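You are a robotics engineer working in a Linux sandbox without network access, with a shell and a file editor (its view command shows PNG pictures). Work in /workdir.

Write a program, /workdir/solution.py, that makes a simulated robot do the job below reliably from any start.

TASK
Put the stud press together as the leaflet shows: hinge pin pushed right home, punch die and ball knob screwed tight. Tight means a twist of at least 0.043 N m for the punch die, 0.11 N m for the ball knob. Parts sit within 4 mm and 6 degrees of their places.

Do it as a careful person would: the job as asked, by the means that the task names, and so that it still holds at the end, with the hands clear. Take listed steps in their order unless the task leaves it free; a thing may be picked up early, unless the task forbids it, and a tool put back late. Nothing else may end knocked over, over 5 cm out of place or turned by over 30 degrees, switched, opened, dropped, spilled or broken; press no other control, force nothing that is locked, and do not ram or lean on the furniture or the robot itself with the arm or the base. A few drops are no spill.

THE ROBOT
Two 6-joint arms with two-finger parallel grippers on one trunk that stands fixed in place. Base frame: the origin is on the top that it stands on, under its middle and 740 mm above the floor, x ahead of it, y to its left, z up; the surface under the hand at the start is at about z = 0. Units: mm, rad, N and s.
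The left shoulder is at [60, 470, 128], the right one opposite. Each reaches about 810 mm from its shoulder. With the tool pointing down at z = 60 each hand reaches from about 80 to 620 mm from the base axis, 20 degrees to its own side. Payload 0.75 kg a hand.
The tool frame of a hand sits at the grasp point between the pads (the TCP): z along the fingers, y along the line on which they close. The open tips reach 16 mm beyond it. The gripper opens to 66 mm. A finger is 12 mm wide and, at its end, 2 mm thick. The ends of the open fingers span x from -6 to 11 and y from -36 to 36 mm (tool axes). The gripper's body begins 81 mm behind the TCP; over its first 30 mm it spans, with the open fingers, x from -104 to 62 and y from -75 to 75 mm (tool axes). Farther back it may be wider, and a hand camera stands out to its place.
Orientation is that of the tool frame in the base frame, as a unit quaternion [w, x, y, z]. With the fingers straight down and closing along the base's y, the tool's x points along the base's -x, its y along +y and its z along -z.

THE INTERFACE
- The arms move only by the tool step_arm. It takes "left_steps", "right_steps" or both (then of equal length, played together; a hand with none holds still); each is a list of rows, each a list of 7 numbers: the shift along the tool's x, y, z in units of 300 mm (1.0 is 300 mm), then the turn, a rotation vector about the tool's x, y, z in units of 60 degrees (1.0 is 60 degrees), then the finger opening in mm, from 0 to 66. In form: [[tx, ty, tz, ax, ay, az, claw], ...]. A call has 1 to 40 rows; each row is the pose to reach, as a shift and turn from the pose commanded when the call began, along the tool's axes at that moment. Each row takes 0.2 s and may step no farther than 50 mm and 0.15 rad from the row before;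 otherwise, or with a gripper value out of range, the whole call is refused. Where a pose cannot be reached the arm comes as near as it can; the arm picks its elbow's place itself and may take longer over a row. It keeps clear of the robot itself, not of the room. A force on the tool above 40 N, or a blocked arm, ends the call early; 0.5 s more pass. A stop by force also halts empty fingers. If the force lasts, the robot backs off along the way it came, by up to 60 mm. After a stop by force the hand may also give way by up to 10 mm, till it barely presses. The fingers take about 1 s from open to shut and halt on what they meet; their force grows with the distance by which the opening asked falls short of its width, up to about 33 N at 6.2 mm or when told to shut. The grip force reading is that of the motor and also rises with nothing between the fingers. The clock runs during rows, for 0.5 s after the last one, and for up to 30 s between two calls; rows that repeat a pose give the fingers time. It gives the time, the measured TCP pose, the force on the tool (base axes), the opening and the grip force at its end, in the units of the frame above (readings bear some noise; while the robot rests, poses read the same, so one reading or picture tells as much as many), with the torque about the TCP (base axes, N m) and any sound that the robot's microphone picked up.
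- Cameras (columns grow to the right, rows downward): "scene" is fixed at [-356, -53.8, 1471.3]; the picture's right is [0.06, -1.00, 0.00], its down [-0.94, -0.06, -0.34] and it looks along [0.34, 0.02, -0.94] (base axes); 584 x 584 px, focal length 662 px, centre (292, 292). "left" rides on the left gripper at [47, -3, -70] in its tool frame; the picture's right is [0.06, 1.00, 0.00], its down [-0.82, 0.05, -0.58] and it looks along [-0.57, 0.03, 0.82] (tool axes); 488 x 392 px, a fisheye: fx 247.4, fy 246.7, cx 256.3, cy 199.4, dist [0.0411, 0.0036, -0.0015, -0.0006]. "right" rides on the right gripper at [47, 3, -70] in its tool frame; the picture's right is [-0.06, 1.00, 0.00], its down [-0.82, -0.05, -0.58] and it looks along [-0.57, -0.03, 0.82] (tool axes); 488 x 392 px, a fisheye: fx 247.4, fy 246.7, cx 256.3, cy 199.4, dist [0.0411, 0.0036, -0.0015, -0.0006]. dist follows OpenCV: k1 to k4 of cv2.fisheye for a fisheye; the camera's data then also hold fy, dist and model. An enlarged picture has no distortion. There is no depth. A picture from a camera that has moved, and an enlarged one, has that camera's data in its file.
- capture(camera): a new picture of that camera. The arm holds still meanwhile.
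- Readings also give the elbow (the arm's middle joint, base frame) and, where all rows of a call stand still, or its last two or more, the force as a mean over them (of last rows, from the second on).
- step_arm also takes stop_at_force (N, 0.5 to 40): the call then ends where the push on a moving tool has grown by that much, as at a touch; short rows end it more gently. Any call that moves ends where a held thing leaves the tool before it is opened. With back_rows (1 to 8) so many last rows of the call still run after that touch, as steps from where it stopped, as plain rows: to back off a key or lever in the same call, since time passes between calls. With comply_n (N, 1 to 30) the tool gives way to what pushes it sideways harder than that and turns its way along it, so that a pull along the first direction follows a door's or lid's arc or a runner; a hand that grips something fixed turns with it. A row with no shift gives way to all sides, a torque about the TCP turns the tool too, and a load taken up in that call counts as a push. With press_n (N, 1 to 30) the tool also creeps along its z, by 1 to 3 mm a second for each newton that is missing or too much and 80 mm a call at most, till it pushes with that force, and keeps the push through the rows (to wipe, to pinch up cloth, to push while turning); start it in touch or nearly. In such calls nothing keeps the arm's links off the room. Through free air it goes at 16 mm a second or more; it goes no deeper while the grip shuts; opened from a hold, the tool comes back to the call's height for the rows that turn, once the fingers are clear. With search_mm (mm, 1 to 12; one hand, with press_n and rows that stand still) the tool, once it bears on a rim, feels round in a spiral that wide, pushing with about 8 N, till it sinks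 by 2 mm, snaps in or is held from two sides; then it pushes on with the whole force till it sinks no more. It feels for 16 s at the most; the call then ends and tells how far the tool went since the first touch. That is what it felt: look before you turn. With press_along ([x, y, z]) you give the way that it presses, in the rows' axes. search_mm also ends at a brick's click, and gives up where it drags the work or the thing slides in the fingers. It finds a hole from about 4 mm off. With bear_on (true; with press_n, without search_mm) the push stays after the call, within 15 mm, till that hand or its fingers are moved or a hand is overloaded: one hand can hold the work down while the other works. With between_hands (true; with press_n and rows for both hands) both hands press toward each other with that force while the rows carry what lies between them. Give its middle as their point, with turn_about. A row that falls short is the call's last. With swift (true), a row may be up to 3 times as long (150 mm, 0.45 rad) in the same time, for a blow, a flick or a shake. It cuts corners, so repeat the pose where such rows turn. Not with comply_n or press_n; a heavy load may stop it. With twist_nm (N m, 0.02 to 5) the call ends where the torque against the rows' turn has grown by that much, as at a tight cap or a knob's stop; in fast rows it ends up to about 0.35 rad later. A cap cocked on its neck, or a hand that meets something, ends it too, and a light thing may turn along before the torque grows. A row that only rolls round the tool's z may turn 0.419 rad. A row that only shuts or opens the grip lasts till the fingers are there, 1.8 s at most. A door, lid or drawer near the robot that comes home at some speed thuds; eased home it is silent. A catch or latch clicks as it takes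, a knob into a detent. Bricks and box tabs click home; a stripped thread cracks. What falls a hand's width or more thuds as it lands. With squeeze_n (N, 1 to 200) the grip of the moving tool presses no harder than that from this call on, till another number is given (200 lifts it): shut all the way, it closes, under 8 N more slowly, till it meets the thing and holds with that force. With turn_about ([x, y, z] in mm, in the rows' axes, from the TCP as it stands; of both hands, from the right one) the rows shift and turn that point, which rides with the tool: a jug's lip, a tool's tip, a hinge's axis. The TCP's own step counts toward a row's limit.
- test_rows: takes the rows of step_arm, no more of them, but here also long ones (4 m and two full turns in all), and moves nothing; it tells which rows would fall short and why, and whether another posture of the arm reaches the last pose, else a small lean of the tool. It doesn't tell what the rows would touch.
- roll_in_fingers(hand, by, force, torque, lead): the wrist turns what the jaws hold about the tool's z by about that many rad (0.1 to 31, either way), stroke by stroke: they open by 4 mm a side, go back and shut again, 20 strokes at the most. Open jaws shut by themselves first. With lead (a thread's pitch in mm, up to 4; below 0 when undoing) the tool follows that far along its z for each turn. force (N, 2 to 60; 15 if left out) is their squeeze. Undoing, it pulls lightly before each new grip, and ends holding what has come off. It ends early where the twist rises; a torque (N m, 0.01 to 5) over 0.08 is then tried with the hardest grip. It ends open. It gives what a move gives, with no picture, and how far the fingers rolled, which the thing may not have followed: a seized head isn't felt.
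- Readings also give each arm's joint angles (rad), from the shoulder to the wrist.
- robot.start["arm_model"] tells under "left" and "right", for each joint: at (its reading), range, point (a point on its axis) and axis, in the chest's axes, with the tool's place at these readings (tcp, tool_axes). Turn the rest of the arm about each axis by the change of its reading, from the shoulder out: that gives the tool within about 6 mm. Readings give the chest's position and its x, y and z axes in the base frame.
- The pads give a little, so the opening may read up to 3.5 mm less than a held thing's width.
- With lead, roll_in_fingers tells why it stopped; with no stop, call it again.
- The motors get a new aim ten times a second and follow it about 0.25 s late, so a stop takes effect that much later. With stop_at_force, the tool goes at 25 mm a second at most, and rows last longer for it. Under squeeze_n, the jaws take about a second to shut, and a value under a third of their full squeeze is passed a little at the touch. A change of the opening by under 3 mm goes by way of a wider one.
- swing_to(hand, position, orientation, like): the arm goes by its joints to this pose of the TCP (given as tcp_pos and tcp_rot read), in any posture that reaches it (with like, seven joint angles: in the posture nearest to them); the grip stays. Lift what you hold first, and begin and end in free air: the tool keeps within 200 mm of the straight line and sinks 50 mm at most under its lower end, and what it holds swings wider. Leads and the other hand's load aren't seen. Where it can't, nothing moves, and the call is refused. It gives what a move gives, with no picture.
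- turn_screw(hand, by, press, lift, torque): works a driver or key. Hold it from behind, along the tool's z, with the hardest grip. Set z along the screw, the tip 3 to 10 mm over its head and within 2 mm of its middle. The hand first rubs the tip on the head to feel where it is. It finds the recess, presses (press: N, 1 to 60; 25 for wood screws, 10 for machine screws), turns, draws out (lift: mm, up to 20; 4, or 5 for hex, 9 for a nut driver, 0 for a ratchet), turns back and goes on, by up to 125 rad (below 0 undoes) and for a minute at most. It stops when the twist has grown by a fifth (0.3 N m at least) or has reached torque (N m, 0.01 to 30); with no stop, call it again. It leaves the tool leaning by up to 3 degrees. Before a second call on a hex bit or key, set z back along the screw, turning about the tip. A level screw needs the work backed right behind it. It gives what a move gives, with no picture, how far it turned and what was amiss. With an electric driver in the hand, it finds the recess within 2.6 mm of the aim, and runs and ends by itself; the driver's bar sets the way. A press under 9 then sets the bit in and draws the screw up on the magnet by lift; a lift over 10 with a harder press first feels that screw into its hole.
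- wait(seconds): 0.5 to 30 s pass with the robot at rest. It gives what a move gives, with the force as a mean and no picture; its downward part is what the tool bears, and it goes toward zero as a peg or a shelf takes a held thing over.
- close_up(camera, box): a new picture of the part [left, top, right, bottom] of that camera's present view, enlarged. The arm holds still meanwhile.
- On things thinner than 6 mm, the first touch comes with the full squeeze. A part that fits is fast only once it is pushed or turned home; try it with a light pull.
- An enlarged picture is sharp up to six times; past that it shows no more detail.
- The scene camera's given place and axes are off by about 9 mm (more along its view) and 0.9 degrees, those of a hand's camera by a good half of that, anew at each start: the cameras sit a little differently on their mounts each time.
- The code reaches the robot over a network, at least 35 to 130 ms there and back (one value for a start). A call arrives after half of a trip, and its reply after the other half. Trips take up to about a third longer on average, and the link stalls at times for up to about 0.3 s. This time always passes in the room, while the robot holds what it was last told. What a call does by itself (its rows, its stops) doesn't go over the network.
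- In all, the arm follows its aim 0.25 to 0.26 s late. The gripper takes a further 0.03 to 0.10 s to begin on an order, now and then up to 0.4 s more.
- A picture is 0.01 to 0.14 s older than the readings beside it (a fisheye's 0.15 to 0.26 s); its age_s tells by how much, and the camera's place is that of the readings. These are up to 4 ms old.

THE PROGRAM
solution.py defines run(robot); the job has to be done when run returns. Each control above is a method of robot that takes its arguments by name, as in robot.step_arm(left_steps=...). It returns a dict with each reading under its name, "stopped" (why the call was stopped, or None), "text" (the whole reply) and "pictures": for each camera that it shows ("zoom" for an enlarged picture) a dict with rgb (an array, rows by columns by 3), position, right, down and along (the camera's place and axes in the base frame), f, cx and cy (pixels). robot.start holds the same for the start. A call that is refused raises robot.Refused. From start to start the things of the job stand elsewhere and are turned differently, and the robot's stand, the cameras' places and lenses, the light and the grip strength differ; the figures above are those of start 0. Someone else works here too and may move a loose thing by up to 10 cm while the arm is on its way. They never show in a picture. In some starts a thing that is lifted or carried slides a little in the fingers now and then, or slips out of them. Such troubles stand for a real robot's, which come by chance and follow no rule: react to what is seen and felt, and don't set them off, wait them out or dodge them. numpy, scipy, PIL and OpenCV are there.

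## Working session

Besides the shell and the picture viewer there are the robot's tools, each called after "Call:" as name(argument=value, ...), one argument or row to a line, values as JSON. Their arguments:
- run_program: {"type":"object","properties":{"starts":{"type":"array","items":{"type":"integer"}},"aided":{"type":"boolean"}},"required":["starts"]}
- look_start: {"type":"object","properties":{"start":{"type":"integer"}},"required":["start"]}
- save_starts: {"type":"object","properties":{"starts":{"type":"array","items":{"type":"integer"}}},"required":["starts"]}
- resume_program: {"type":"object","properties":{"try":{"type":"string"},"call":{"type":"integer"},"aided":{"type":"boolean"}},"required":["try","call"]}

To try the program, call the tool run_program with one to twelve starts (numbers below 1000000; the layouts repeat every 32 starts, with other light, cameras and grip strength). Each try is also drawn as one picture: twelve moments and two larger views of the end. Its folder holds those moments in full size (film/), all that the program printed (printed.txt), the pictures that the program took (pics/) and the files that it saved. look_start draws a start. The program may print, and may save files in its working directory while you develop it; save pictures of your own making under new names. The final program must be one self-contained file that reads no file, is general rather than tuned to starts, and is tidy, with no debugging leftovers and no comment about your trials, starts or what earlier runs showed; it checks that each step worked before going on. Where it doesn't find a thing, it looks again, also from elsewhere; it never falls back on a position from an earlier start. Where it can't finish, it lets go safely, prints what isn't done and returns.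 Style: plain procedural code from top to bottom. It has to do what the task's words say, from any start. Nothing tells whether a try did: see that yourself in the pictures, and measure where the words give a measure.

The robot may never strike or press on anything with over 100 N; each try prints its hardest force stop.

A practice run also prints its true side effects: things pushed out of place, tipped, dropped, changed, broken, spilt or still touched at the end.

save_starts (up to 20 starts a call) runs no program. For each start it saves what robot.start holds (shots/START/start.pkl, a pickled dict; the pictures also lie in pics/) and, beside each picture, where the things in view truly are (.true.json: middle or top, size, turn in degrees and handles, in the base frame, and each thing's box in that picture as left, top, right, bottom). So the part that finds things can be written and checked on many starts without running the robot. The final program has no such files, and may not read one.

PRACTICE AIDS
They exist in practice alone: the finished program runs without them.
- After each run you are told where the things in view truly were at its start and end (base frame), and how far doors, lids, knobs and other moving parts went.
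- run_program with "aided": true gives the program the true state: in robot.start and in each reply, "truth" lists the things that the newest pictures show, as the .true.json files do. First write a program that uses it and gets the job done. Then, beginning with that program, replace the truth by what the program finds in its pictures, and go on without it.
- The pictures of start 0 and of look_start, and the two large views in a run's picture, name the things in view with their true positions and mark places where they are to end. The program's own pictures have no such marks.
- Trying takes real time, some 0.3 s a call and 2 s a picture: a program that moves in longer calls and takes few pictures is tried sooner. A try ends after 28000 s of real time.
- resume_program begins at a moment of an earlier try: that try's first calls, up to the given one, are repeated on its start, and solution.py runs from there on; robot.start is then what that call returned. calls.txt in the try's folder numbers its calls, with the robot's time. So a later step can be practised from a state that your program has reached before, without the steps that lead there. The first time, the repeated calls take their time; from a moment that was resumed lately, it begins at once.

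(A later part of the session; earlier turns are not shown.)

```bash
cd /workdir && cat src/k_*.py
```

```text
# ---------------------------------------------------------------- fetching the parts

def off_place(name, T):
    """How far a part at T is from its place: sideways, along its way there, and in tilt."""
    T = inv(place_of(name)) @ T
    if name == "lever":
        return norm(T[[0, 2], 3]), T[1, 3], norm(rotvec(T))
    return norm(T[:2, 3]), T[2, 3], np.arccos(np.clip(T[2, 2], -1, 1))


def in_place(name, short=2.5):
    """Tells whether a part was last seen at its place, or at most so far short of it."""
    aside, gap, tilt = off_place(name, world[name]) if name in world else (np.inf,) * 3
    return aside < (4 if name == "spring" else 2.5) and -3 < gap < short and tilt < 5 * DEG


def inspect(name, T):
    """Looks closely for a part at its place or on its way in near T. Notes its pose, and tells whether it was there."""
    place, hand = place_of(name), PARTS[name].hand
    park(other(hand))
    views = two_views(hand, name, place, 25, {"spring": (35, 55), "punch": (5, 30)}.get(name, (15, 60)))
    cameras = [anchored(view, "lever" if name == "knob" else "frame") for view in views]
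    doubt = np.diag([2.5] * 3 + [0.002 if name == "knob" else 0.03] * 3) ** 2
    gap = np.clip(off_place(name, T)[1], 0, 40)
    fits = [home_in(name, views, [place @ drawn_back(name, start)], grid(4, 1.3, place, range(-3, 4)), doubt, cameras, 0.15)
            for start in np.arange(0, gap + 4, 6)]
    T, share = max(fits, key=lambda fit: fit[1])
    if share > min(SURE[name], 0.5):
        world[name] = T
    return share > min(SURE[name], 0.5)


def locate(name):
    """Makes sure where a part is, and searches for it if it has gone."""
    T = world[name] if name in world else mislaid[name]
    aside, gap, _ = off_place(name, T)
    if aside < 20 and -15 < gap < max(PARTS[name].gaps) + 15 and inspect(name, T):
        return
    resting_there = distance_to(obstacles([name], False), apply(T, MODELS[name]["edges"][:, :3]), 10).min() < 7
    if not (resting_there and any(look_closely(name, T) for _ in range(2))):
        forget(name)
        seek(nearer_hand(T[:3, 3]), [name], T[:3, 3] * (1, 1, 0), anyhow=True)


def free_spots(name, hand, avoid):
    """Spots on the table with room round them, within reach of this hand and of the part's own."""
    spots = np.stack(np.meshgrid(np.arange(0, 400, 15), np.arange(-400, 400, 15), 10.0), -1).reshape(-1, 3)
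    room = distance_to(obstacles([name, "table"]), spots, 200)
    if len(avoid):
        room = np.minimum(room, norm(spots[:, None] - avoid[::7]).min(1))
    room -= min(MODELS[name]["radius"], 90)
    cost = 30 * ramp(room, 70, 0) ** 2
    for side in (hand, PARTS[name].hand):
        far = norm(spots[:, :2] - SHOULDER[side][:2])
        cost += 30 * ramp(far, 420, 680) ** 2 + 20 * ramp(far, 290, 150)
    chosen = []
    for i in np.argsort(cost):
        if room[i] > 15 and len(chosen) < 4 and all(norm(spots[i] - spots[k]) > 70 for k in chosen):
            chosen.append(i)
    return spots[chosen] * (1, 1, 0), cost[chosen]


def stations(name, hand, avoid=()):
    """Poses in which a part can be put down, and how hard it is to take it from each for its place."""
    yaws = turn(EZ, np.arange(0, 360, 45) * DEG)
    if name == "knob":
        rests = [(np.eye(4), 0)] + [(T @ turn(EY, tilt * DEG), tilt) for tilt in (20, 45, 90) for T in yaws[::2]]
        rests = [(moved(T, z=16), price) for T, price in rests]
    elif name in ("lever", "pin"):
        rests = [(T @ rest, 0) for rest in RESTS[name][0][:1] + FALLEN[name][:1] for T in yaws]
    else:
        rests = [(T @ FALLEN[name][0], 10) for T in yaws] + [(RESTS[name][0][0], 0)] * (name != "cup")
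    found = [(moved(T, *spot_), price + 0.3 * cost) for spot_, cost in zip(*free_spots(name, hand, avoid)) for T, price in rests]
    if name == "punch" and "ram" in mounted:
        found.append((world["ram"] @ shift(0, 0, 95.8) @ RESTS[name][0][0], -5))
    part = PARTS[name]
    usual = [grasp for grasp in part.fitting if grasp.opening == part.fitting[0].opening][::-2][:4]
    taking = [min(rate_grasp(part.hand, name, T, grasp)[0] for grasp in usual) for T, _ in found]
    return np.array([T for T, _ in found]), np.array([price for _, price in found]) + np.minimum(taking, 90)


def rate_stations(hand, name, grip, opening, places, prices):
    """The tool poses that put a part, held so, down at one of the stations, and the cost of each."""
    best, solids = np.argsort(prices)[:14], surroundings(hand, [name, other(hand)])
    for rise in (0, 3.5, 7):
        tools = moved(places[best, None] @ spins_of(name) @ inv(grip), z=rise).reshape(-1, 4, 4)
        ways = np.stack([tools, moved(tools, z=25), back(tools, 40)], 1)
        cost = rate_poses(hand, ways, solids, opening, want=8, need=-1.5)
        if np.isfinite(cost).any():
            break
    return tools, cost + 5 * rise + np.repeat(prices[best], len(spins_of(name)))


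def put_down(hand, places, prices):
    """Sets the held part down at the best of the stations."""
    arm = arms[hand]
    tools, cost = rate_stations(hand, arm.held, arm.grip, arm.wide, places, prices)
    tool = tools[go_to_best(hand, moved(tools, z=25), cost)]
    arm.way_out = moved(tool, z=25)
    slide(hand, moved(tool, z=8), 6)
    settle(hand, moved(tool, z=8), 1.2, 3)
    if tool[2, 3] > 150:
        gauge(hand, [zoom(hand, held_pose(hand)[:3, 3] - 20 * EZ, 45)])
        tool = moved(tool_pose(hand), *(places[np.argmax(places[:, 2, 3])] - held_pose(hand))[:3, 3])
        settle(hand, moved(tool, z=5), 1.0, 3)
    slide(hand, moved(tool, z=-1.5), 2)
    let_go(hand)


def lift(hand):
    """Lifts the held part clear; a pin that sticks in the frame is drawn out along its axis."""
    sticks = arms[hand].held == "pin" and off_place("pin", held_pose(hand))[0] < 5
    slide(hand, moved(tool_pose(hand), *32 * (place_of("pin")[:3, 2] if sticks else EZ)), 5)


def restage(name, avoid=np.zeros((0, 3)), make_room=True):
    """Shifts a part to where it is easier to take, out of the way of the points to avoid; or first its neighbour."""
    T, plans = world[name], []
    for hand in HANDS:
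        picks = [(*rate_grasp(hand, name, T, grasp), grasp) for grasp in PARTS[name].shifting]
        picks = sorted([pick for pick in picks if np.isfinite(pick[0])], key=lambda pick: pick[0])[:12]
        if picks:
            places, prices = stations(name, hand, avoid)
            for cost, tool, grasp in picks:
                cost += rate_stations(hand, name, inv(grasp.pose), grasp.opening, places, prices)[1].min()
                plans.append((cost + link.dice.uniform(0, 3), hand, tool, grasp, places, prices))
    cost, hand, tool, grasp, places, prices = min(plans, key=lambda plan_: plan_[0], default=[np.inf] * 6)
    if np.isfinite(cost):
        park(other(hand))
        take(hand, name, tool, grasp)
        lift(hand)
        put_down(hand, places, prices)
        return locate(name)
    apart, neighbour = min([(norm((world[near] - T)[:2, 3]), near) for near in LOOSE
                            if near in world and near not in mounted + [name]], default=(np.inf, None))
    if apart > 160 or not make_room:
        raise Setback(f"there is no way to take the {name}")
    locate(neighbour)
    restage(neighbour, np.vstack([avoid, T[:3, 3] * (1, 1, 0) + grid(90, 6)]), False)


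def stage(name):
    """Sees to it that a part, just located, lies where it can be taken for its place. Returns tool pose and grasp."""
    for limit in (42, 55, np.inf, np.inf):
        cost, tool, grasp = choose_grasp(name, world[name])
        if cost < limit:
            return tool, grasp
        restage(name)
    raise Setback(f"the {name} could not be laid ready")


def fetch(name):
    """Takes up a part that has just been located, so that it can be put in its place. Tells in which hand."""
    hand = PARTS[name].hand
    tool, grasp = stage(name)
    park(other(hand))
    take(hand, name, tool, grasp)
    lift(hand)
    return hand


def clear_hands():
    """Backs both hands out of the work, puts down what they hold and parks them."""
    for hand, arm in arms.items():
        if not arm.held:
            set_fingers(hand, max(arm.opening, getattr(arm, "wide", 0)))
        withdraw(hand)
    for hand in sorted(HANDS, key=lambda side: bool(arms[side].held)):
        if arms[hand].held:
            places, prices = stations(arms[hand].held, hand)
            origin = arms[hand].origin
            if off_place(arms[hand].held, origin)[0] > 25:
                places, prices = np.array([origin, *places]), np.append(prices.min(initial=50) - 1, prices)
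            put_down(hand, places, prices)
        park(hand)
```

```bash
cd /workdir && cat src/l_*.py
```

```text
# ---------------------------------------------------------------- putting the parts in

# Where a tip is tried, in turn, round the spot at which the hole seems to be.
DITHER = [(0, 0), (0, 0), (0.7, 0), (-0.7, 0), (0, 0.7), (0, -0.7), (1, 1), (-1, -1), (1, -1), (-1, 1)]


def tool_for(hand, place, gap=0.0):
    """The tool pose that has the held round part at its place, drawn back along its axis by the gap."""
    T = aimed(place[:3, 2], held_pose(hand)[:3, 0], place[:3, 3])
    return T @ shift(0, 0, gap) @ inv(arms[hand].grip)


def gap_left(hand):
    """How far the held part still has to go."""
    return off_place(arms[hand].held, held_pose(hand))[1]


def bring(hand, gap):
    """Carries the held part to a gap before its place, spun so that the hand has room for the rest of the way."""
    arm = arms[hand]
    tools, cost = rate_place(hand, arm.held, arm.grip, arm.width, (gap, *PARTS[arm.held].gaps))
    arm.way_out = tools[go_to_best(hand, tools[:, 0], cost), 0]


def hover(hand, place, gap, within=0.5):
    """Holds the round part a gap before its place, right on the axis."""
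    settle(hand, tool_for(hand, place, gap), within, 5, 1 - 0.7 * np.abs(place[:3, 2]), arms[hand].grip)


def post_watch(hand, mouth, elevations):
    """Puts the other hand's camera where it sees the held part go in at the mouth, across this hand's line of sight."""
    points = mouth + np.outer([2, 6, 12, 20], place_of(arms[hand].held)[:3, 2])
    go_and_see(other(hand), points, (130, 190), elevations, [arms[hand].held], [dict(hand=hand, q=arms[hand].q)], 80)


def line_up(hand, gap, sight, watchers=HANDS, anchor="frame"):
    """Holds the round part a gap before its place, as the cameras see it. Returns the place to aim at.

    `sight` is the ball to look at. While the ram is above the spring, it is aimed at the spring's middle.
    """
    arm = arms[hand]
    for _ in range(3):
        views, place = [zoom(side, *sight) for side in watchers], place_of(arm.held)
        cameras = gauge(hand, views, anchor)
        if arm.held == "ram" and gap > 85:
            place[:2, 3] = follow_spring(views, cameras)
        miss = offset(held_pose(hand), tool_for(hand, place, gap) @ arm.grip)
        hover(hand, place, gap)
        if norm(np.cross(miss[:3], place[:3, 2])) < 2.5 and norm(miss[3:]) < 0.04:
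            break
    return place


def follow_spring(views, cameras):
    """Where the spring's middle stands now."""
    doubt = np.diag([3, 3, 0.3, 0.003, 0.003, 0.01]) ** 2
    world["spring"], share = home_in("spring", views, [world["spring"]], grid(5, 0.8), doubt, cameras, 0.15)
    if share < 0.3 or off_place("spring", world["spring"])[0] > 7:
        forget("spring")
        raise Setback("the spring has left its place")
    return world["spring"][:2, 3]


def thread_in(hand, mouth, depth, sight, watchers=HANDS, anchor="frame"):
    """Gets the held part's tip into the hole that it meets at the gap `mouth`, trying until it goes in."""
    for x, y in DITHER:
        place = line_up(hand, mouth + 4, sight, watchers, anchor) @ shift(x, y, 0)
        if x or y:
            hover(hand, place, mouth + 4)
        slide(hand, tool_for(hand, place, mouth - depth), 2)
        if gap_left(hand) < mouth - 2.2:
            return
        slide(hand, moved(tool_pose(hand), *(mouth + 5 - gap_left(hand)) * place[:3, 2]), 2.5)
    raise Setback(f"the {arms[hand].held} does not go in")


def feed(hand, gaps):
    """Moves the held part on along its axis, and makes sure that it follows."""
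    for gap in gaps:
        slide(hand, tool_for(hand, place_of(arms[hand].held), gap), 2.5)
        if gap_left(hand) > gap + 5:
            raise Setback(f"the {arms[hand].held} sticks")


def confirm(name, short=2.5):
    """Looks whether a part that was let go sits at its place."""
    locate(name)
    if not in_place(name, short):
        raise Setback(f"the {name} does not sit right")


def screw_home(hand, squeeze, twist, lead, engaged=False):
    """Turns what is between the fingers clockwise, stroke by stroke, until it has met the twist again and again.

    The hand follows by `lead` mm a turn. With `engaged` it holds the thing already.
    """
    arm, axis, firm = arms[hand], tool_pose(hand), 0
    arm.held, arm.way_out = None, back(axis, 40)
    for stroke in range(16):
        roll(hand, -2.6 - arm.q[5], 0.25 if engaged else 0.4)
        if not engaged:
            settle(hand, aimed(axis[:3, 2], tool_pose(hand)[:3, 0], axis[:3, 3]), 1.0, 2)
            set_fingers(hand, 0, lean=True, squeeze_n=squeeze)
        if arm.gap < arm.wide - 24:
            raise Setback("there is nothing to turn between the fingers")
        start = arm.q[5]
        stopped = roll(hand, 5.2, 0.15, twist_nm=twist)["stopped"]
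        turned, met, engaged = arm.q[5] - start, -arm.torque @ axis[:3, 2] - WRIST_FRICTION, False
        open_up(hand)
        if stopped or (stroke >= 3 and met > twist):
            firm += 2 if turned < 0.9 else 1
        else:
            firm = max(firm - 1, 0)
        if firm >= 3:
            return
        axis = back(axis, -lead * turned / (2 * np.pi))
    raise Setback("the thread does not come tight")


def fit_cup():
    hand, mouth = fetch("cup"), apply(world["frame"], ANVIL_TOP * EZ)
    bring(hand, 24)
    post_watch(hand, mouth, (5, 35))
    thread_in(hand, 15, 6, (mouth + 8 * EZ, 38))
    feed(hand, (4, -0.5))
    let_go(hand)
    confirm("cup")


def fit_spring():
    hand, mouth = fetch("spring"), place_of("spring")[:3, 3]
    bring(hand, 18)
    post_watch(hand, mouth, (35, 55))
    line_up(hand, 6, (mouth + 12 * EZ, 40))
    slide(hand, tool_for(hand, place_of("spring"), -1.5), 2.5)
    let_go(hand)
    confirm("spring")


def fit_ram():
    hand, seat = fetch("ram"), place_of("spring")[:3, 3]
    bring(hand, 108)
    post_watch(hand, seat + 30 * EZ, (28, 48))
    thread_in(hand, 87.7, 4.5, (seat + 44 * EZ, 50))
    slide(hand, moved(tool_pose(hand), z=68 - gap_left(hand)), 2)
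    slide(hand, tool_for(hand, place_of("ram"), 64), 2)
    thread_in(hand, 57.7, 4.5, (seat + 20 * EZ, 50))
    feed(hand, (44, 30, 15, 0))
    let_go(hand)
    note_frame(world["frame"])
    confirm("ram")


def ram_lift(hand):
    """How far the ram stands above its place, as the hand over it sees it."""
    T = place_of("ram")
    view = zoom(hand, apply(T, (0, 0, 80)), 45)
    doubt = np.diag([0.5, 0.5, 4, 0.004, 0.004, 0.03]) ** 2
    seen, _ = home_in("ram", [view], [T], np.outer(np.arange(-2, 13, 0.8), EZ), doubt, [anchored(view, "frame")], 0.2)
    return seen[2, 3] - T[2, 3]


def fit_punch():
    """One hand holds the punch die up into the ram; the other turns the ram down onto it."""
    place, engaged = place_of("punch"), in_place("punch", 6)
    if engaged:
        hand = PARTS["punch"].hand
        take(hand, "punch", *stage("punch"))
    else:
        hand = fetch("punch")
        bring(hand, 16)
        post_watch(hand, place[:3, 3] - 8.5 * EZ, (5, 35))
        line_up(hand, 13, (place[:3, 3] - 14 * EZ, 38))
    turner = other(hand)
    tools = world["ram"] @ SPINS @ back(across(92, 0), 6)
    cost = rate_poses(turner, approach(tools), surroundings(turner, ["ram"]), 40, want=8, need=0.5)
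    tool, _ = last_look(turner, "ram", tools[np.argmin(cost + np.abs(rough_joints(turner, tools)[:, 5]))], 40)
    if not engaged:
        slide(hand, tool_for(hand, place, 4), 2)
        hover(hand, place, 4)
        for radius in (1.2, 2, 2.8, 3.6, None):
            if ram_lift(turner) < 2.5:
                break
            if radius is None:
                raise Setback("the punch does not go in")
            circle(hand, tool_for(hand, place, 4), EZ, radius)
    slide(hand, moved(tool_pose(hand), z=gap_left(hand) + 1), 2)
    arms[turner].wide, arms[turner].way_out = 40, back(tool, 45)
    reach_in(turner, moved(tool, z=2))
    arms[hand].held, arms[hand].way_out = None, back(tool_pose(hand), 40)
    world["punch"] = place
    screw_home(turner, 200, 0.06, 0)
    withdraw(turner)
    let_go(hand)
    confirm("punch", 1.5)


def watch_lever(side, elevations):
    """A picture from the left hand, from this side, of the held lever's eye and of the hinge."""
    hinge = apply(world["frame"], HINGE)
    if side is not None:
        points = apply(world["frame"], HINGE + [[0, 0, 15], [0, 0, 25], [20, 0, 25], [-14, 0, 8]])
        go_and_see("left", points, (140, 200), elevations, ["lever"], side=world["frame"][:3, :3] @ side)
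    return zoom("left", [hinge + 10 * EZ, apply(held_pose("right"), (85, 0, 0))], 30)


def slot_lever(hand, place):
    """Gets the held lever's eye down between the cheeks, dipping it by a turn of the wrist."""
    arm = arms[hand]
    bring(hand, 50)
    slide(hand, moved(place, z=28) @ inv(arm.grip), 8)
    settle(hand, moved(place, z=27) @ inv(arm.grip), 1.5, 3, pivot=arm.grip)
    gauge(hand, [watch_lever(EY, (5, 35)), watch_lever((-0.8, 0, 0.6), (20, 60))])
    for aside in (0, 0, 0.4, -0.4, 0, 0.8, -0.8, 0.2, -0.2, 1.2, -1.2):
        above = moved(place @ shift(0, 0, aside), z=27) @ inv(arm.grip)
        settle(hand, above, 0.3, 6, 0.15 + 0.85 * np.abs(place[:3, 2]), arm.grip)
        tool = tool_pose(hand)
        dip = -12.5 / np.cross(tool[:3, 2], (held_pose(hand) - tool)[:3, 3])[2]
        roll(hand, dip, 0.03)
        if held_pose(hand)[2, 3] < place[2, 3] + 18.5:
            slide(hand, moved(place, z=1) @ inv(arm.grip), 2, pivot=arm.grip)
            return
        roll(hand, -dip, 0.05)
        gauge(hand, [watch_lever(None, None)])
    raise Setback("the lever does not go between the cheeks")


def pin_push(hand, force, twist=0.0):
    """The posture in which the hand pushes the held pin on with this force, turned by so much about its axis."""
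    place = place_of("pin")
    tool = place @ turn(EZ, twist) @ inv(place) @ tool_for(hand, place, gap_left(hand) - 2)
    return pushing(hand, tool, -force * place[:3, 2], tool[:3, 3])


def press_on(hand):
    """Pushes the held pin on, lightly, for as long as it gives. The push stays on."""
    before = np.inf
    while before - gap_left(hand) > 1.5:
        before = gap_left(hand)
        drive(hand, np.linspace(arms[hand].goal, pin_push(hand, 3.5), 6)[1:], lean=True)


def run_pin_through(holder, pinner, place):
    for radius in (1.5, 1.5, 2.5, 2.5, 3.5, 4.5, None):
        press_on(pinner)
        if gap_left(pinner) < 12:
            break
        if radius is None:
            raise Setback("the pin does not go through the lever")
        circle(holder, place @ inv(arms[holder].grip), place[:3, 2], radius)


def fit_lever():
    """One hand holds the lever between the cheeks; the other runs the hinge pin through them."""
    locate("pin")
    pin_tool, pin_grasp = stage("pin")
    holder, pinner = fetch("lever"), PARTS["pin"].hand
    place, hinge = place_of("lever") @ turn(EZ, 2 * DEG), apply(world["frame"], HINGE)
    slot_lever(holder, place)
    take(pinner, "pin", pin_tool, pin_grasp)
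    lift(pinner)
    for side in (EY, None, None):
        gauge(holder, [watch_lever(side, (0, 25))])
        miss = norm((held_pose(holder) - place)[:3, 3] @ place[:3, :2])
        settle(holder, place @ inv(arms[holder].grip), 0.6, 5, pivot=arms[holder].grip)
        if miss < 1.5:
            break
    bring(pinner, 55)
    thread_in(pinner, 38.6, 9, (hinge + 28 * place_of("pin")[:3, 2], 48), [pinner])
    run_pin_through(holder, pinner, place)
    open_up(holder)
    withdraw(holder)
    press_on(pinner)
    let_go(pinner)
    confirm("lever")


def fit_pin():
    """Pushes the hinge pin right home with the shut fingertips."""
    hand, place = PARTS["pin"].hand, place_of("pin")
    for push in (8, 11, 14, None):
        if in_place("pin", 0.8):
            return
        if push is None or not in_place("pin", 26):
            raise Setback("the pin is not home")
        tools = (place @ shift(0, 0, 56.2) @ SPINS[:, None] @ across(0, [0, 15, -15]) @ shift(0, 0, -16)).reshape(-1, 4, 4)
        ways = np.stack([moved(tools, *gap * place[:3, 2]) for gap in (35, 0)], 1)
        cost = rate_poses(hand, ways, surroundings(hand, ["pin"]), 0, want=10, need=0)
        arms[hand].way_out, tool = ways[go_to_best(hand, ways[:, 0], cost, opening=0)]
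        near = moved(tool, *(off_place("pin", world["pin"])[1] + 6) * place[:3, 2])
        slide(hand, near, 6)
        settle(hand, near, 1.0, 3)
        slide(hand, moved(tool, *-push * place[:3, 2]), 2)
        withdraw(hand)
        world["pin"] = place
        locate("pin")


def show_hole(hand):
    """Shows the held knob to the other hand's camera and notes where its hole is. Tells how far that is off the tool's axis."""
    arm, watcher = arms[hand], other(hand)
    poses = aimed(unit((0.2, 1, 0.35)), -EZ, (300, -130, 340)) @ SPINS
    go_to_best(hand, poses, rate_poses(hand, poses[:, None], surroundings(hand), load=load_of(hand)))
    T = held_pose(hand)
    go_and_see(watcher, [T[:3, 3] + 16 * tool_pose(hand)[:3, 2]], (130, 170), (5, 40), ["knob"], side=tool_pose(hand)[:3, 2])
    view = zoom(watcher, T[:3, 3], 32)
    shifts = grid(10, 1, facing(camera_pose(view), T[:3, 3]))
    seen, _ = home_in("knob", [view], [T], shifts, np.diag([4, 4, 4, 0.002, 0.002, 0.002]) ** 2, slack=0.1)
    hole = find_hole(view, camera_pose(view), seen[:3, 3])
    hole = tool_pose(hand)[:3, 1] if hole is None else hole
    arm.grip = inv(tool_pose(hand)) @ aimed(-hole, T[:3, 0], T[:3, 3])
    return angle_between(hole, tool_pose(hand)[:3, 2])


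def fit_knob():
    hand, place = PARTS["knob"].hand, place_of("knob")
    if in_place("knob", 9):
        tool, _ = last_look(hand, "knob", choose_grasp("knob", world["knob"])[1], 46)
        arms[hand].wide, arms[hand].way_out = 46, back(tool, 45)
        reach_in(hand, tool)
        screw_home(hand, 16, 0.15, 1.25)
    else:
        fetch("knob")
        if show_hole(hand) > 9 * DEG:
            raise Setback("the knob's hole points aside")
        bring(hand, 40)
        tip = apply(place, (0, 0, -4))
        post_watch(hand, tip, (5, 35))
        thread_in(hand, 11.3, 8, (tip + 6 * place[:3, 2], 42), anchor="lever")
        arms[hand].wide, world["knob"] = 46, place
        set_fingers(hand, 0, lean=True, squeeze_n=16)
        screw_home(hand, 16, 0.15, 1.25, engaged=True)
    withdraw(hand)
    confirm("knob", 2)


# ---------------------------------------------------------------- the job

STEPS = {"cup": fit_cup, "spring": fit_spring, "ram": fit_ram, "punch": fit_punch, "lever": fit_lever, "pin": fit_pin,
         "knob": fit_knob}
SIDES = {"left": (["die tray", "cup", "spring", "ram", "punch", "pin"], (150, 230, 0)),
         "right": (["lever tray", "lever", "knob"], (130, -210, 0))}


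def look_round():
    """Finds the frame, learns the arms' errors from it, and finds all the other things."""
    if "leaflet" not in world:
        park("right")
        find_frame("left")
        for hand in HANDS:
            study_frame(hand, 6)
            park(hand)
        find_leaflet()
    for hand, (names, centre) in SIDES.items():
        names = [name for name in names if name not in world and (name not in mislaid or "tray" in name)]
        if names:
            seek(hand, names, np.array(centre))


def assemble():
    """Does whatever is left of the job."""
    look_round()
    if not mounted:
        set_frame()
    for name, step in STEPS.items():
        if name not in mounted:
            locate(name)
            if name in ("punch", "knob") or not in_place(name, 0.8 if name == "pin" else 2.5):
                step()
            mounted.append(name)
            note_frame(world["frame"])
    mounted.remove("pin")
    locate("pin")
    fit_pin()
    mounted.append("pin")


def run(robot):
    link.robot = robot
    take_readings(robot.start)
    for hand in HANDS:
        as_view(hand, robot.start["pictures"][hand])
    finish(robot)


def finish(robot):
    for attempt in range(16):
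        try:
            if attempt:
                clear_hands()
                if "leaflet" in world:
                    refind_frame("left", world["frame"])
            assemble()
            clear_hands()
            print("The stud press is put together.")
            return
        except (Setback, robot.Refused) as trouble:
            print("Setback:", trouble)
    try:
        clear_hands()
    except (Setback, robot.Refused) as trouble:
        print("Setback:", trouble)
    print("Not done:", ", ".join(name for name in STEPS if name not in mounted))
```

```bash
cd /workdir && ls dev && cat dev/build.py dev/harness.py dev/all.py dev/core.py dev/pintrial.py dev/ed.py dev/sh.sh
```

```text
all.py
build.py
core.py
ed.py
harness.py
last.sh
lib0.py
mont.py
mv.py
names.py
old
pins.pkl
pintrial.py
plot.py
rolls.py
sh.sh
shares.py
stiff.py
tools.py
tv.py
vw.py
import glob,sys
s=''.join(open(f).read() for f in sorted(glob.glob('/workdir/src/[a-z]_*.py')))
if len(sys.argv)>1: s+=''.join(open(f'/workdir/dev/{n}.py').read() for n in ['tools','harness']+sys.argv[1:])
compile(s,'solution.py','exec'); open('/workdir/solution.py','w').write(s); print(len(s.split('\n')),'lines')

import sys,traceback
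DEV=SimpleNamespace(n=0,t=0,truth={},last=None,t0=time.time(),depth=0,cps=0)
def fm(x):
    if isinstance(x,(float,np.floating)): return round(float(x),2)
    if isinstance(x,np.ndarray): return x.round(1).tolist() if x.size<8 else 'at'+str(x[:3,3].round(1).tolist()) if x.shape==(4,4) else f'<{x.shape}>'
    if isinstance(x,(list,tuple)): return [fm(y) for y in x] if len(x)<14 else '<list>'
    if isinstance(x,dict): return '<d>'
    if isinstance(x,SimpleNamespace): return '<g>'
    if isinstance(x,np.bool_): return bool(x)
    return x
def log(*a):
    with open('log.txt','a') as f: print(f'[{DEV.n} {DEV.t:.0f}s]'+' '*DEV.depth,*[fm(x) for x in a],file=f)
NAMES={'stud press frame':'frame','cup die':'cup','return spring':'spring','press lever':'lever','hinge pin':'pin','punch die':'punch','ball knob':'knob','stud press leaflet':'leaflet'}
def _note(r):
    for t in r.get('truth') or []: DEV.truth[NAMES.get(t['name'],t['name'])]=t
    if 't' in r: DEV.t=r['t']
    DEV.last=r
def extra(r): return [l for l in r['text'].split('\n') if l and not l.strip().startswith(('stops so far','left_','right_','chest','t:','left joints','right joints'))]
class Proxy:
    def __init__(s,r): s.r=r; s.start=r.start; s.Refused=r.Refused; _note(r.start)
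    def __getattr__(s,k):
        def f(**kw):
            if DEV.t>DEV.max_t: raise Abort('out of time')
            DEV.n+=1
            try: r=getattr(s.r,k)(**kw)
            except s.Refused as e: log('REFUSED',k,e,chain()); raise
            _note(r)
            if 'left_tcp_pos' in r:
                with open('moves.pkl','ab') as f: pickle.dump((DEV.n,k,kw,{a:b for a,b in r.items() if a not in('pictures','truth','text')}),f)
            if k not in('capture','close_up') and (extra(r) or r.get('stopped')): log('   >',k,str({a:b for a,b in kw.items() if 'steps' not in a}),r.get('stopped'),str([x for x in extra(r) if not r.get('stopped') or r['stopped'][:30] not in x]))
            return r
        return f
def chain(): return '>'.join(f.name for f in traceback.extract_stack() if f.name in globals() and f.name not in('run','finish','assemble','chain','g'))
class Abort(BaseException): pass
DEV.max_setbacks=4; DEV.max_t=2300; DEV.setbacks=0
def _sb(s,m):
    Exception.__init__(s,m); log('!!! SETBACK',m,chain()); DEV.setbacks+=1
    if DEV.setbacks>=DEV.max_setbacks: raise Abort('too many setbacks')
Setback.__init__=_sb
_as_view=as_view
def as_view(hand,picture):
    v=_as_view(hand,picture); v['n']=DEV.n
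    os.makedirs('views',exist_ok=True)
    pickle.dump(dict(v,rgb=picture['rgb'],truth=dict(DEV.truth),world=dict(world),arms={h:dict(vars(a)) for h,a in arms.items()}),open(f'views/{DEV.n:04d}.pkl','wb'))
    return v
def checkpoint(tag,**more):
    pickle.dump(dict(n=DEV.n,arms={h:vars(a) for h,a in arms.items()},world=world,survey=vars(survey),truth=DEV.truth,more=more,mounted=list(mounted),mislaid=mislaid),open(f'cp_{tag}.pkl','wb')); log('CHECKPOINT',tag,'call',DEV.n,'real',round(time.time()-DEV.t0),'cpu',round(time.process_time()))
def restore(path):
    d=pickle.load(open(path,'rb')); DEV.n=d['n']; DEV.truth=d['truth']
    for h in HANDS: vars(arms[h]).update(d['arms'][h])
    world.clear(); world.update(d['world']); vars(survey).update(d['survey']); mounted[:]=d.get('mounted',[]); mislaid.update(d.get('mislaid',{}))
    return d['more']
def st(h,tag='',ref=None):
    a=arms[h]; T=tool_pose(h); F=world['frame']
    log(tag,h[0],'tcp(frame)',apply(inv(F),T[:3,3]).round(1),'lag',(offset(T,tool_pose(h,a.goal))*[1,1,1,57,57,57]).round(1),'F',(a.force@F[:3,:3]).round(1),'T',(a.torque@F[:3,:3]).round(2),'gap',a.gap,a.squeeze)
def true_frame():
    t=DEV.truth['frame']; return standing(*t['centre'][:2],0,(t['yaw']-90)*DEG)@inv(FRAME_MIDDLE)
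def start(robot,cp=None):
    link.robot=Proxy(robot)
    if 'left_tcp_pos' in robot.start: take_readings(robot.start)
    S=pickle.load(open(os.path.dirname(cp)+'/lens.pkl','rb')) if cp else {h:{k:v for k,v in robot.start['pictures'][h].items() if k!='rgb'} for h in HANDS}
    DEV.lens=S; pickle.dump(S,open('lens.pkl','wb'))
    if cp:
        m=restore(cp)
        if "left_tcp_pos" in robot.start: take_readings(robot.start)
        return m
    for h in HANDS: as_view(h,robot.start['pictures'][h])
def report(h):
    log(h,'offs',(arms[h].errors[JOINT_LINKS]*57.3).round(2),'mount',(arms[h].errors[-6:]*[1,1,1,57,57,57]).round(1),'frame err',(offset(true_frame(),world['frame'])[[0,1,5]]*[1,1,57]).round(1) if 'frame' in DEV.truth else '',str([(round(float(s['share']),2),round(float(s['misfit']),1)) for s in survey.sightings if s['hand']==h]))
def tr(n):
    if n not in DEV.truth or 'frame' not in DEV.truth: return ''
    t=DEV.truth[n]; return f"TRUE {t['centre']} in frame {apply(inv(true_frame()),t['centre']).round(1).tolist()} yaw {t['yaw']} tilt {t['tilt']}"
def rel(*names):
    link.robot.capture(camera='scene')
    for n in names: log('   ',n,tr(n))
def held(h):
    a=arms[h]
    if not a.held: return ''
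    o=off_place(a.held,held_pose(h)); return f"{a.held} aside {o[0]:.1f} gap {o[1]:.1f} tilt {o[2]/DEG:.1f} lag {(offset(tool_pose(h),tool_pose(h,a.goal))[:3]@world['frame'][:3,:3]).round(1)} fingers {a.gap}"
def traced(name,after=lambda r,*a,**k: r,enter=False):
    f=globals()[name]
    def g(*a,**k):
        if enter: log('>>',name,*[x for x in a if not isinstance(x,(np.ndarray,SimpleNamespace)) or getattr(x,'size',99)<4]); DEV.depth+=1
        try: r=f(*a,**k)
        finally: DEV.depth-=enter
        if after: log(name,after(r,*a,**k))
        return r
    globals()[name]=g
    for k_,v in STEPS.items():
        if v is f: STEPS[k_]=g
def where(n):
    if n not in world: return None
    o=off_place(n,world[n]) if n in PLACES else (99,0,0)
    return (apply(world[n],MODELS[n]['middle']),'z',world[n][:3,2].round(2).tolist(),f'aside {o[0]:.1f} gap {o[1]:.1f} tilt {o[2]/DEG:.1f}' if o[0]<25 else '',tr(n))
traced('spot',lambda r,n,*a,**k:str((n,[(round(float(x[1]),2),round(float(x[2]),2),apply(x[3],MODELS[n]['middle']).round().tolist()) for x in r[:2]])))
traced('look_closely',lambda r,n,*a:(n,r,where(n)))
traced('inspect',lambda r,n,*a:(n,r,where(n)))
traced('still_there',lambda r,n,*a:(n,r))
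traced('search_frame',lambda r,*a:(r,round(float(survey.sightings[-1]['share']),2) if r else '',(world['frame']@PIVOT)[:2,3] if r else '',azimuth(world['frame'][:3,0])/DEG if r else ''))
traced('choose_grasp',lambda r,n,T:(n,r[0],(r[2].price,r[2].opening,'tool z',r[1][:3,2]) if r[2] else ''))
traced('plan_frame',lambda r:(r[0],r[1]/DEG,r[2]))
traced('take',lambda r,h,*a:(arms[h].gap,arms[h].squeeze),True)
traced('gauge',lambda r,h,*a,**k:held(h))
traced('hover',lambda r,h,*a,**k:held(h))
traced('feed',lambda r,h,*a,**k:held(h))
traced('press_on',lambda r,h,*a,**k:held(h))
traced('thread_in',lambda r,h,*a,**k:held(h),True)
traced('slot_lever',lambda r,h,*a,**k:held(h),True)
traced('roll',lambda r,h,a,*b,**k:(h,a,'q5',arms[h].q[5],'T',float(arms[h].torque@tool_pose(h)[:3,2]),'gap',arms[h].gap,arms[h].squeeze,'tcp',apply(inv(world['frame']),tool_pose(h)[:3,3])))
traced('ram_lift'); traced('show_hole',lambda r,h:r/DEG); traced('circle',lambda r,h,t,a,rad:(h,rad))
traced('find_hole',lambda r,*a:None if r is None else r.round(2).tolist())
for _n in 'seek set_frame drag_frame turn_frame restage put_down locate screw_home clear_hands let_go bring fit_cup fit_spring fit_ram fit_punch fit_lever fit_pin fit_knob'.split(): traced(_n,None,True)
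def checkpointed(name,tag):
    f=globals()[name]
    def g(*a,**k):
        r=f(*a,**k); DEV.cps+=1; checkpoint(tag(*a)); return r
    globals()[name]=g
_look_round=look_round
def look_round():
    first='leaflet' not in world; _look_round()
    if first: report('left'); report('right'); checkpoint('seen')
checkpointed('set_frame',lambda:'frame')
_note_frame=note_frame
def note_frame(T):
    _note_frame(T)
    if sys._getframe(1).f_code.co_name=='assemble': checkpoint(mounted[-1])
_home_in=home_in
def home_in(name,views,guesses,shifts,doubt,cameras=None,slack=1.0):
    T,sh=_home_in(name,views,guesses,shifts,doubt,cameras,slack)
    if len(views)<=2:
        log('     fit',name,[v['n'] for v in views],round(float(sh),2),'moved',(offset(guesses[0],T)*[1,1,1,57,57,57]).round(1))
        os.makedirs('fits',exist_ok=True)
        for v,c in zip(views,cameras or [camera_pose(v) for v in views]): cv2.imwrite(f'fits/{v["n"]:04d}_{name}.jpg',draw(v,c,[(MODELS[name],T)],1,scr=screens(v,[name])))
    return T,sh
_settle=settle
def settle(hand,target,within=0.8,tries=6,weights=(1,1,1),pivot=np.eye(4)):
    n=DEV.n; m0=offset(tool_pose(hand)@pivot,target@pivot); r=_settle(hand,target,within,tries,weights,pivot); m=offset(tool_pose(hand)@pivot,target@pivot)
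    with open('settle.txt','a') as f: print(n,hand[0],within,tries,DEV.n-n,r,round(norm(m0[:3]*weights),1),round(norm(m[:3]*weights),1),arms[hand].drag.round(2),file=f)
    return r
def whole(robot,cp=None):
    start(robot,cp)
    try: finish(robot)
    except Abort as e: log('ABORT',str(e)); print('ABORT',e); DEV.max_t=1e9
    except Exception: log(traceback.format_exc()); print(traceback.format_exc()[-300:])
    log('END',mounted,'real',round(time.time()-DEV.t0),'cpu',round(time.process_time())); rel(*PLACES)
def run(robot): whole(robot)
import glob,pickle,sys,time,os,json
for _f in sorted(glob.glob('/workdir/src/[a-z]_*.py')): exec(compile(open(_f).read(),_f,'exec'))
exec(open('/workdir/dev/tools.py').read())
def load(run,n=None,state=True):
    if n is None: return [load(run,int(f[-8:-4]),False) for f in sorted(glob.glob(f'/workdir/runs/{run}/views/*.pkl'))]
    v=pickle.load(open(f'/workdir/runs/{run}/views/{n:04d}.pkl','rb')); v['raw']=v['rgb']; v['rgb']=balanced(v['rgb'],list(v['arms'][v['hand']].get('greens',[])))
    if state: setstate(v)
    return v
def setstate(v):
    for h in HANDS: vars(arms[h]).update(v['arms'][h])
    world.clear(); world.update(v['world'])
def setcp(run,tag):
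    d=pickle.load(open(f'/workdir/runs/{run}/cp_{tag}.pkl','rb'))
    for h in HANDS: vars(arms[h]).update(d['arms'][h])
    world.clear(); world.update(d['world']); vars(survey).update(d['survey']); mounted[:]=d.get('mounted',[])
    if 'job' in globals(): vars(job).update(d['job'])
    if int(run[:3])<=15:
        for g in survey.sightings: g['pose']=g['pose']@shift(0,0,-1.8)
        adjust()
    return d
def tframe(v): t=v['truth']['frame']; return standing(*t['centre'][:2],0,(t['yaw']-90)*DEG)@inv(FRAME_MIDDLE)
def label(im,t): cv2.putText(im,str(t),(4,16),0,0.55,(0,255,255),2); return im
def logged(run):
    V={v['n']:v for v in load(run)}; out={}
    for l in open(f'/workdir/runs/{run}/log.txt'):
        w=l.split()
        if len(w)>3 and w[3]=='sweep': out.setdefault(w[2],[]).append(V[int(w[0][1:])])
        if len(w)>3 and w[2]=='close': out.setdefault(w[3],[]).append(V[int(w[0][1:])])
    return out
def pic(v,sc=1,t=''): return label(cv2.resize(np.clip(v['rgb'],0,255).astype(np.uint8)[...,::-1].copy(),None,fx=sc,fy=sc,interpolation=cv2.INTER_AREA),t)
def both(paths):
    global send
    keep,rows=send,{}
    def fake(hand,r,**o): rows.setdefault(hand,[]).extend(r); return dict(stopped=None)
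    send=fake
    try:
        for h,p in paths.items(): drive(h,p,lean=True)
    finally: send=keep
    n=max(map(len,rows.values())); rows={h:r+r[-1:]*(n-len(r)) for h,r in rows.items()}
    if len(rows)==1: return send(*list(rows.items())[0])
    r=send('left',rows['left'],right_steps=rows['right'])
    if r['stopped']:
        for a in arms.values(): a.goal=a.q
    return r
def one_round(kind,holder,pinner,place,k,centre):
    N=32; t=np.arange(1,N+1); ph=link.dice.uniform(0,6.28)
    rad=(2.2,3.2,2.2,4.2,3,2)[k%6]*np.sin(np.pi*t/N)**0.7
    spiral=[exact_joints(holder,centre@shift(r*np.cos(a),r*np.sin(a),0)@inv(arms[holder].grip)) for r,a in zip(np.nan_to_num(rad),ph+t*2*np.pi/10.7)]
    P=place_of('pin'); g0=arms[pinner].goal; up=np.minimum(t/4,1)
    def blend(qs): return [g0+(q-g0)*u for q,u in zip(qs,up)]
    tw=0.14*np.sin(t*2*np.pi/8)
    if kind=='A': paths={pinner:blend([pin_push(pinner,4)]*N),holder:spiral}
    if kind=='B': paths={pinner:blend([pin_push(pinner,4,a) for a in tw])}
    if kind=='C': paths={pinner:blend([pin_push(pinner,4,a) for a in tw]),holder:spiral}
    if kind=='D': paths={pinner:blend([exact_joints(pinner,tool_for(pinner,P,gap_left(pinner)-10))]*N),holder:spiral}
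    if kind=='F': paths={pinner:blend([pin_push(pinner,3+2.5*np.cos(a)) for a in t*2*np.pi/4]),holder:spiral}
    if kind=='G':
        T=tool_for(pinner,P,gap_left(pinner)-2); w=1.5*np.sin(np.pi*t/N)**0.5
        paths={pinner:blend([pushing(pinner,moved(T,*P[:3,:2]@[r*np.cos(a),r*np.sin(a)]),-4*P[:3,2],T[:3,3]) for r,a in zip(np.nan_to_num(w),t*2*np.pi/6)]),holder:spiral}
    both(paths)
def run_pin_through(holder,pinner,place):
    checkpoint('pinline'); P=place_of('pin'); hinge=apply(world['frame'],HINGE)
    kinds=[] if getattr(DEV,'tried',0) else list(link.dice.permutation(list('ABCDFG')))*2
    DEV.tried=1
    for kind in kinds:
        centre=place@shift(*link.dice.normal(0,0.6,2),0)
        settle(holder,centre@inv(arms[holder].grip),0.6,3,pivot=arms[holder].grip)
        gaps=[gap_left(pinner)]
        for k in range(4):
            one_round(kind,holder,pinner,place,k,centre); gaps.append(gap_left(pinner))
            if gaps[-1]<13: break
        log('TRIAL',kind,np.array(gaps),held(pinner))
        for k in range(5):
            if gap_left(pinner)>30.5: break
            a=exact_joints(pinner,tool_for(pinner,P,32.5)); T=tool_for(pinner,P,32)
            if k: a=pushing(pinner,T,(0.8*k)*P[:3,2],T[:3,3])
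            drive(pinner,np.linspace(arms[pinner].goal,a,10)[1:],lean=True)
            if k>=1 and gap_left(pinner)<30.5: circle(holder,place@inv(arms[holder].grip),place[:3,2],1.5)
        slide(pinner,tool_pose(pinner),5,lean=True)
        if gap_left(pinner)<29.5: log('TRIAL stuck',held(pinner)); break
        if gap_left(pinner)>36.5:
            slide(pinner,tool_for(pinner,P,44),3); thread_in(pinner,38.6,9,(hinge+28*P[:3,2],48),[pinner])
    for k in range(10):
        if gap_left(pinner)<12: return
        one_round('CFG'[k%3],holder,pinner,place,k,place); log('FINAL','CFG'[k%3],held(pinner))
    raise Setback("the pin does not go through the lever")
DEV.max_t=2500
def run(robot): whole(robot)
def sub(f,a,b,n=1):
    f='/workdir/'+f; s=open(f).read(); assert s.count(a)>=1,(f,a); open(f,'w').write(s.replace(a,b) if n==0 else s.replace(a,b,n))
def cut(f,a,b,new):
    f='/workdir/'+f; s=open(f).read(); i=s.index(a); j=s.index(b,i+1) if b else len(s); open(f,'w').write(s[:i]+new+s[j:])
def add(f,t): open('/workdir/'+f,'a').write(t)
#!/bin/bash
# sh.sh run from to [grep -v pattern]
P="${4:-  fit \|spot\|hover}"
grep -v "$P" /workdir/runs/$1/log.txt | grep -v 'None ..stops so far' | cut -c1-${W:-210} | awk -v a=$2 -v b=$3 '{n=substr($1,2)+0; if(n>=a&&n<=b)print}'
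```

```bash
cd /workdir && grep -n "SETBACK\|TRIAL\|FINAL\|CHECKPOINT" runs/047_start6/log.txt | cut -c1-200; W=230 dev/sh.sh 047_start6 540 600 'spot\|hover'
```

```text
39:[66 207s] CHECKPOINT seen call 66 real 336 cpu 41
45:[83 266s] CHECKPOINT frame call 83 real 398 cpu 44
70:[116 328s] CHECKPOINT cup call 116 real 488 cpu 47
92:[142 376s] CHECKPOINT spring call 142 real 558 cpu 50
125:[186 453s] CHECKPOINT ram call 186 real 675 cpu 53
178:[293 708s] CHECKPOINT punch call 293 real 1166 cpu 66
278:[451 932s]  CHECKPOINT pinline call 451 real 1561 cpu 80
279:[458 963s]  TRIAL D [26.9, 20.3, 17.8, 14.9, 13.5] pin aside 2.1 gap 13.5 tilt 1.0 lag [-0.9 -8.8 -1.8] fingers 14.4
280:[464 983s]  TRIAL A [30.2, 17.4, 11.4] pin aside 3.4 gap 11.4 tilt 0.7 lag [ -2.4 -10.9  -1.5] fingers 14.4
281:[470 996s]  TRIAL F [32.2, 11.4] pin aside 7.8 gap 11.4 tilt 2.4 lag [-0.8 -1.2 -1.1] fingers 14.4
282:[476 1016s]  TRIAL C [33.4, 17.9, 9.8] pin aside 7.4 gap 9.8 tilt 1.3 lag [ 0.2 -8.6 -4.5] fingers 14.6
283:[483 1036s]  TRIAL G [32.3, 15.1, 5.5] pin aside 7.3 gap 5.5 tilt 1.3 lag [ 1.  -7.  -2.2] fingers 14.6
284:[490 1057s]  TRIAL B [33.0, 17.1, 8.8] pin aside 7.3 gap 8.8 tilt 1.2 lag [-0.1 -8.4 -4.9] fingers 14.6
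285:[499 1092s]  TRIAL D [32.6, 20.9, 16.7, 14.6, 12.3] pin aside 2.6 gap 12.3 tilt 0.7 lag [-0.7 -7.9 -2.6] fingers 14.6
286:[506 1112s]  TRIAL A [30.4, 13.0, 5.6] pin aside 6.3 gap 5.6 tilt 0.8 lag [ 0.3 -9.4 -0.8] fingers 14.6
287:[512 1126s]  TRIAL F [31.7, 10.0] pin aside 8.8 gap 10.0 tilt 2.7 lag [-0.1 -0.2  0.2] fingers 14.6
288:[519 1147s]  TRIAL C [32.4, 16.6, 8.4] pin aside 8.1 gap 8.4 tilt 1.3 lag [-2.1 -8.4 -7.8] fingers 14.6
289:[526 1167s]  TRIAL G [32.1, 15.5, 6.0] pin aside 7.0 gap 6.0 tilt 1.1 lag [ 0.7 -7.1 -2.6] fingers 14.6
290:[533 1188s]  TRIAL B [33.4, 18.1, 8.4] pin aside 7.9 gap 8.4 tilt 1.8 lag [-1.7 -6.8 -6.8] fingers 14.6
291:[536 1198s]  FINAL C pin aside 7.0 gap 16.5 tilt 2.1 lag [ 0.3 -1.1  1. ] fingers 14.6
292:[537 1206s]  FINAL F pin aside 5.5 gap 8.9 tilt 0.9 lag [ -3.  -14.7  -3.3] fingers 14.6
319:[589 1333s]  !!! SETBACK the lever does not sit right whole>fit_lever>confirm>_sb
349:[628 1436s]    !!! SETBACK the fingers missed the pin whole>fit_lever>stage>restage>take>_sb
372:[668 1530s]   !!! SETBACK there is no way to take the lever whole>fit_lever>fetch>stage>restage>_sb
385:[683 1563s]   !!! SETBACK there is no way to take the lever whole>fit_lever>fetch>stage>restage>_sb
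[560 1242s]  press_on pin aside 3.9 gap -57.1 tilt 0.5 lag [ -7.4 -13.7  -4.8] fingers 14.6
[560 1242s]  >> let_go left
[562 1245s]      > step_arm {} None ['heard: thud']
[563 1247s]  >> locate lever
[564 1252s]      > step_arm {} None ['heard: thud']
[568 1263s]        fit frame [566] 0.32 moved [-3.5, -2.5, -0.0, -0.0, -0.0, 0.0]
[568 1263s]        fit frame [568] 0.21 moved [-1.2, 3.9, 1.3, -0.1, -0.0, -0.0]
[568 1263s]        fit lever [566, 568] 0.1 moved [-3.0, 4.0, 4.1, -1.7, 0.5, -0.3]
[568 1263s]   inspect ['lever', False, [[240.6, -62.9, 231.2], 'z', [-0.73, -0.68, 0.0], 'aside 1.5 gap 2.0 tilt 1.7', 'TRUE [297.0, -43.0, 5.0] in frame [73.8, 50.8, 5.0] yaw -165.0 tilt 90']]
[572 1271s]        fit lever [570, 572] 0.21 moved [-7.7, -4.9, 3.3, -3.3, 3.0, 3.1]
[572 1271s]   look_closely ['lever', False, [[240.6, -62.9, 231.2], 'z', [-0.73, -0.68, 0.0], 'aside 1.5 gap 2.0 tilt 1.7', 'TRUE [297.0, -43.0, 5.0] in frame [73.8, 50.8, 5.0] yaw -165.0 tilt 90']]
[576 1279s]        fit lever [574, 576] 0.19 moved [-9.5, -2.7, 2.9, -4.8, -0.9, 3.7]
[576 1279s]   look_closely ['lever', False, [[240.6, -62.9, 231.2], 'z', [-0.73, -0.68, 0.0], 'aside 1.5 gap 2.0 tilt 1.7', 'TRUE [297.0, -43.0, 5.0] in frame [73.8, 50.8, 5.0] yaw -165.0 tilt 90']]
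[576 1279s]   >> seek left ['lever'] [177.6, 5.2, 0.0]
[583 1298s]    still_there ['die tray', True]
[583 1298s]    still_there ['lever tray', True]
[583 1298s]    still_there ['pin', True]
[583 1298s]    still_there ['knob', True]
[583 1298s]         fit lever [581] 0.88 moved [0.2, -0.4, 1.8, -0.4, -0.1, 0.5]
[583 1298s]         fit lever [581] 0.62 moved [-2.4, -2.2, 1.8, -6.3, -0.6, -1.3]
[583 1298s]         fit lever [579, 581] 0.34 moved [2.3, 4.7, 0.1, -0.1, -0.7, 0.2]
[583 1298s]         fit lever [581] 0.42 moved [-3.2, 6.8, -1.0, -5.9, -10.9, 1.1]
[583 1298s]         fit lever [581] 0.34 moved [6.2, 2.1, 1.4, 3.3, 1.1, -2.9]
[588 1325s]         fit lever [586, 588] 0.88 moved [0.7, -2.8, -0.8, 0.6, 0.2, -0.1]
[588 1325s]    look_closely ['lever', True, [[294.9, -47.2, 6.1], 'z', [0.0, -0.0, 1.0], '', 'TRUE [297.0, -43.0, 5.0] in frame [73.8, 50.8, 5.0] yaw -165.0 tilt 90']]
[589 1333s]  !!! SETBACK the lever does not sit right whole>fit_lever>confirm>_sb
[589 1333s] >> clear_hands
[593 1338s] search_frame [True, 0.82, [167.4, -9.1], -38.8]
[593 1338s] >> locate lever
[598 1349s]       fit lever [596, 598] 0.9 moved [-0.1, 0.8, 1.0, -0.2, -0.3, 0.1]
[598 1349s]  look_closely ['lever', True, [[294.7, -46.3, 7.2], 'z', [-0.0, -0.0, 1.0], '', 'TRUE [297.0, -43.0, 5.0] in frame [73.8, 50.8, 5.0] yaw -165.0 tilt 90']]
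[598 1349s] >> fit_lever
[598 1349s]  >> locate pin
```

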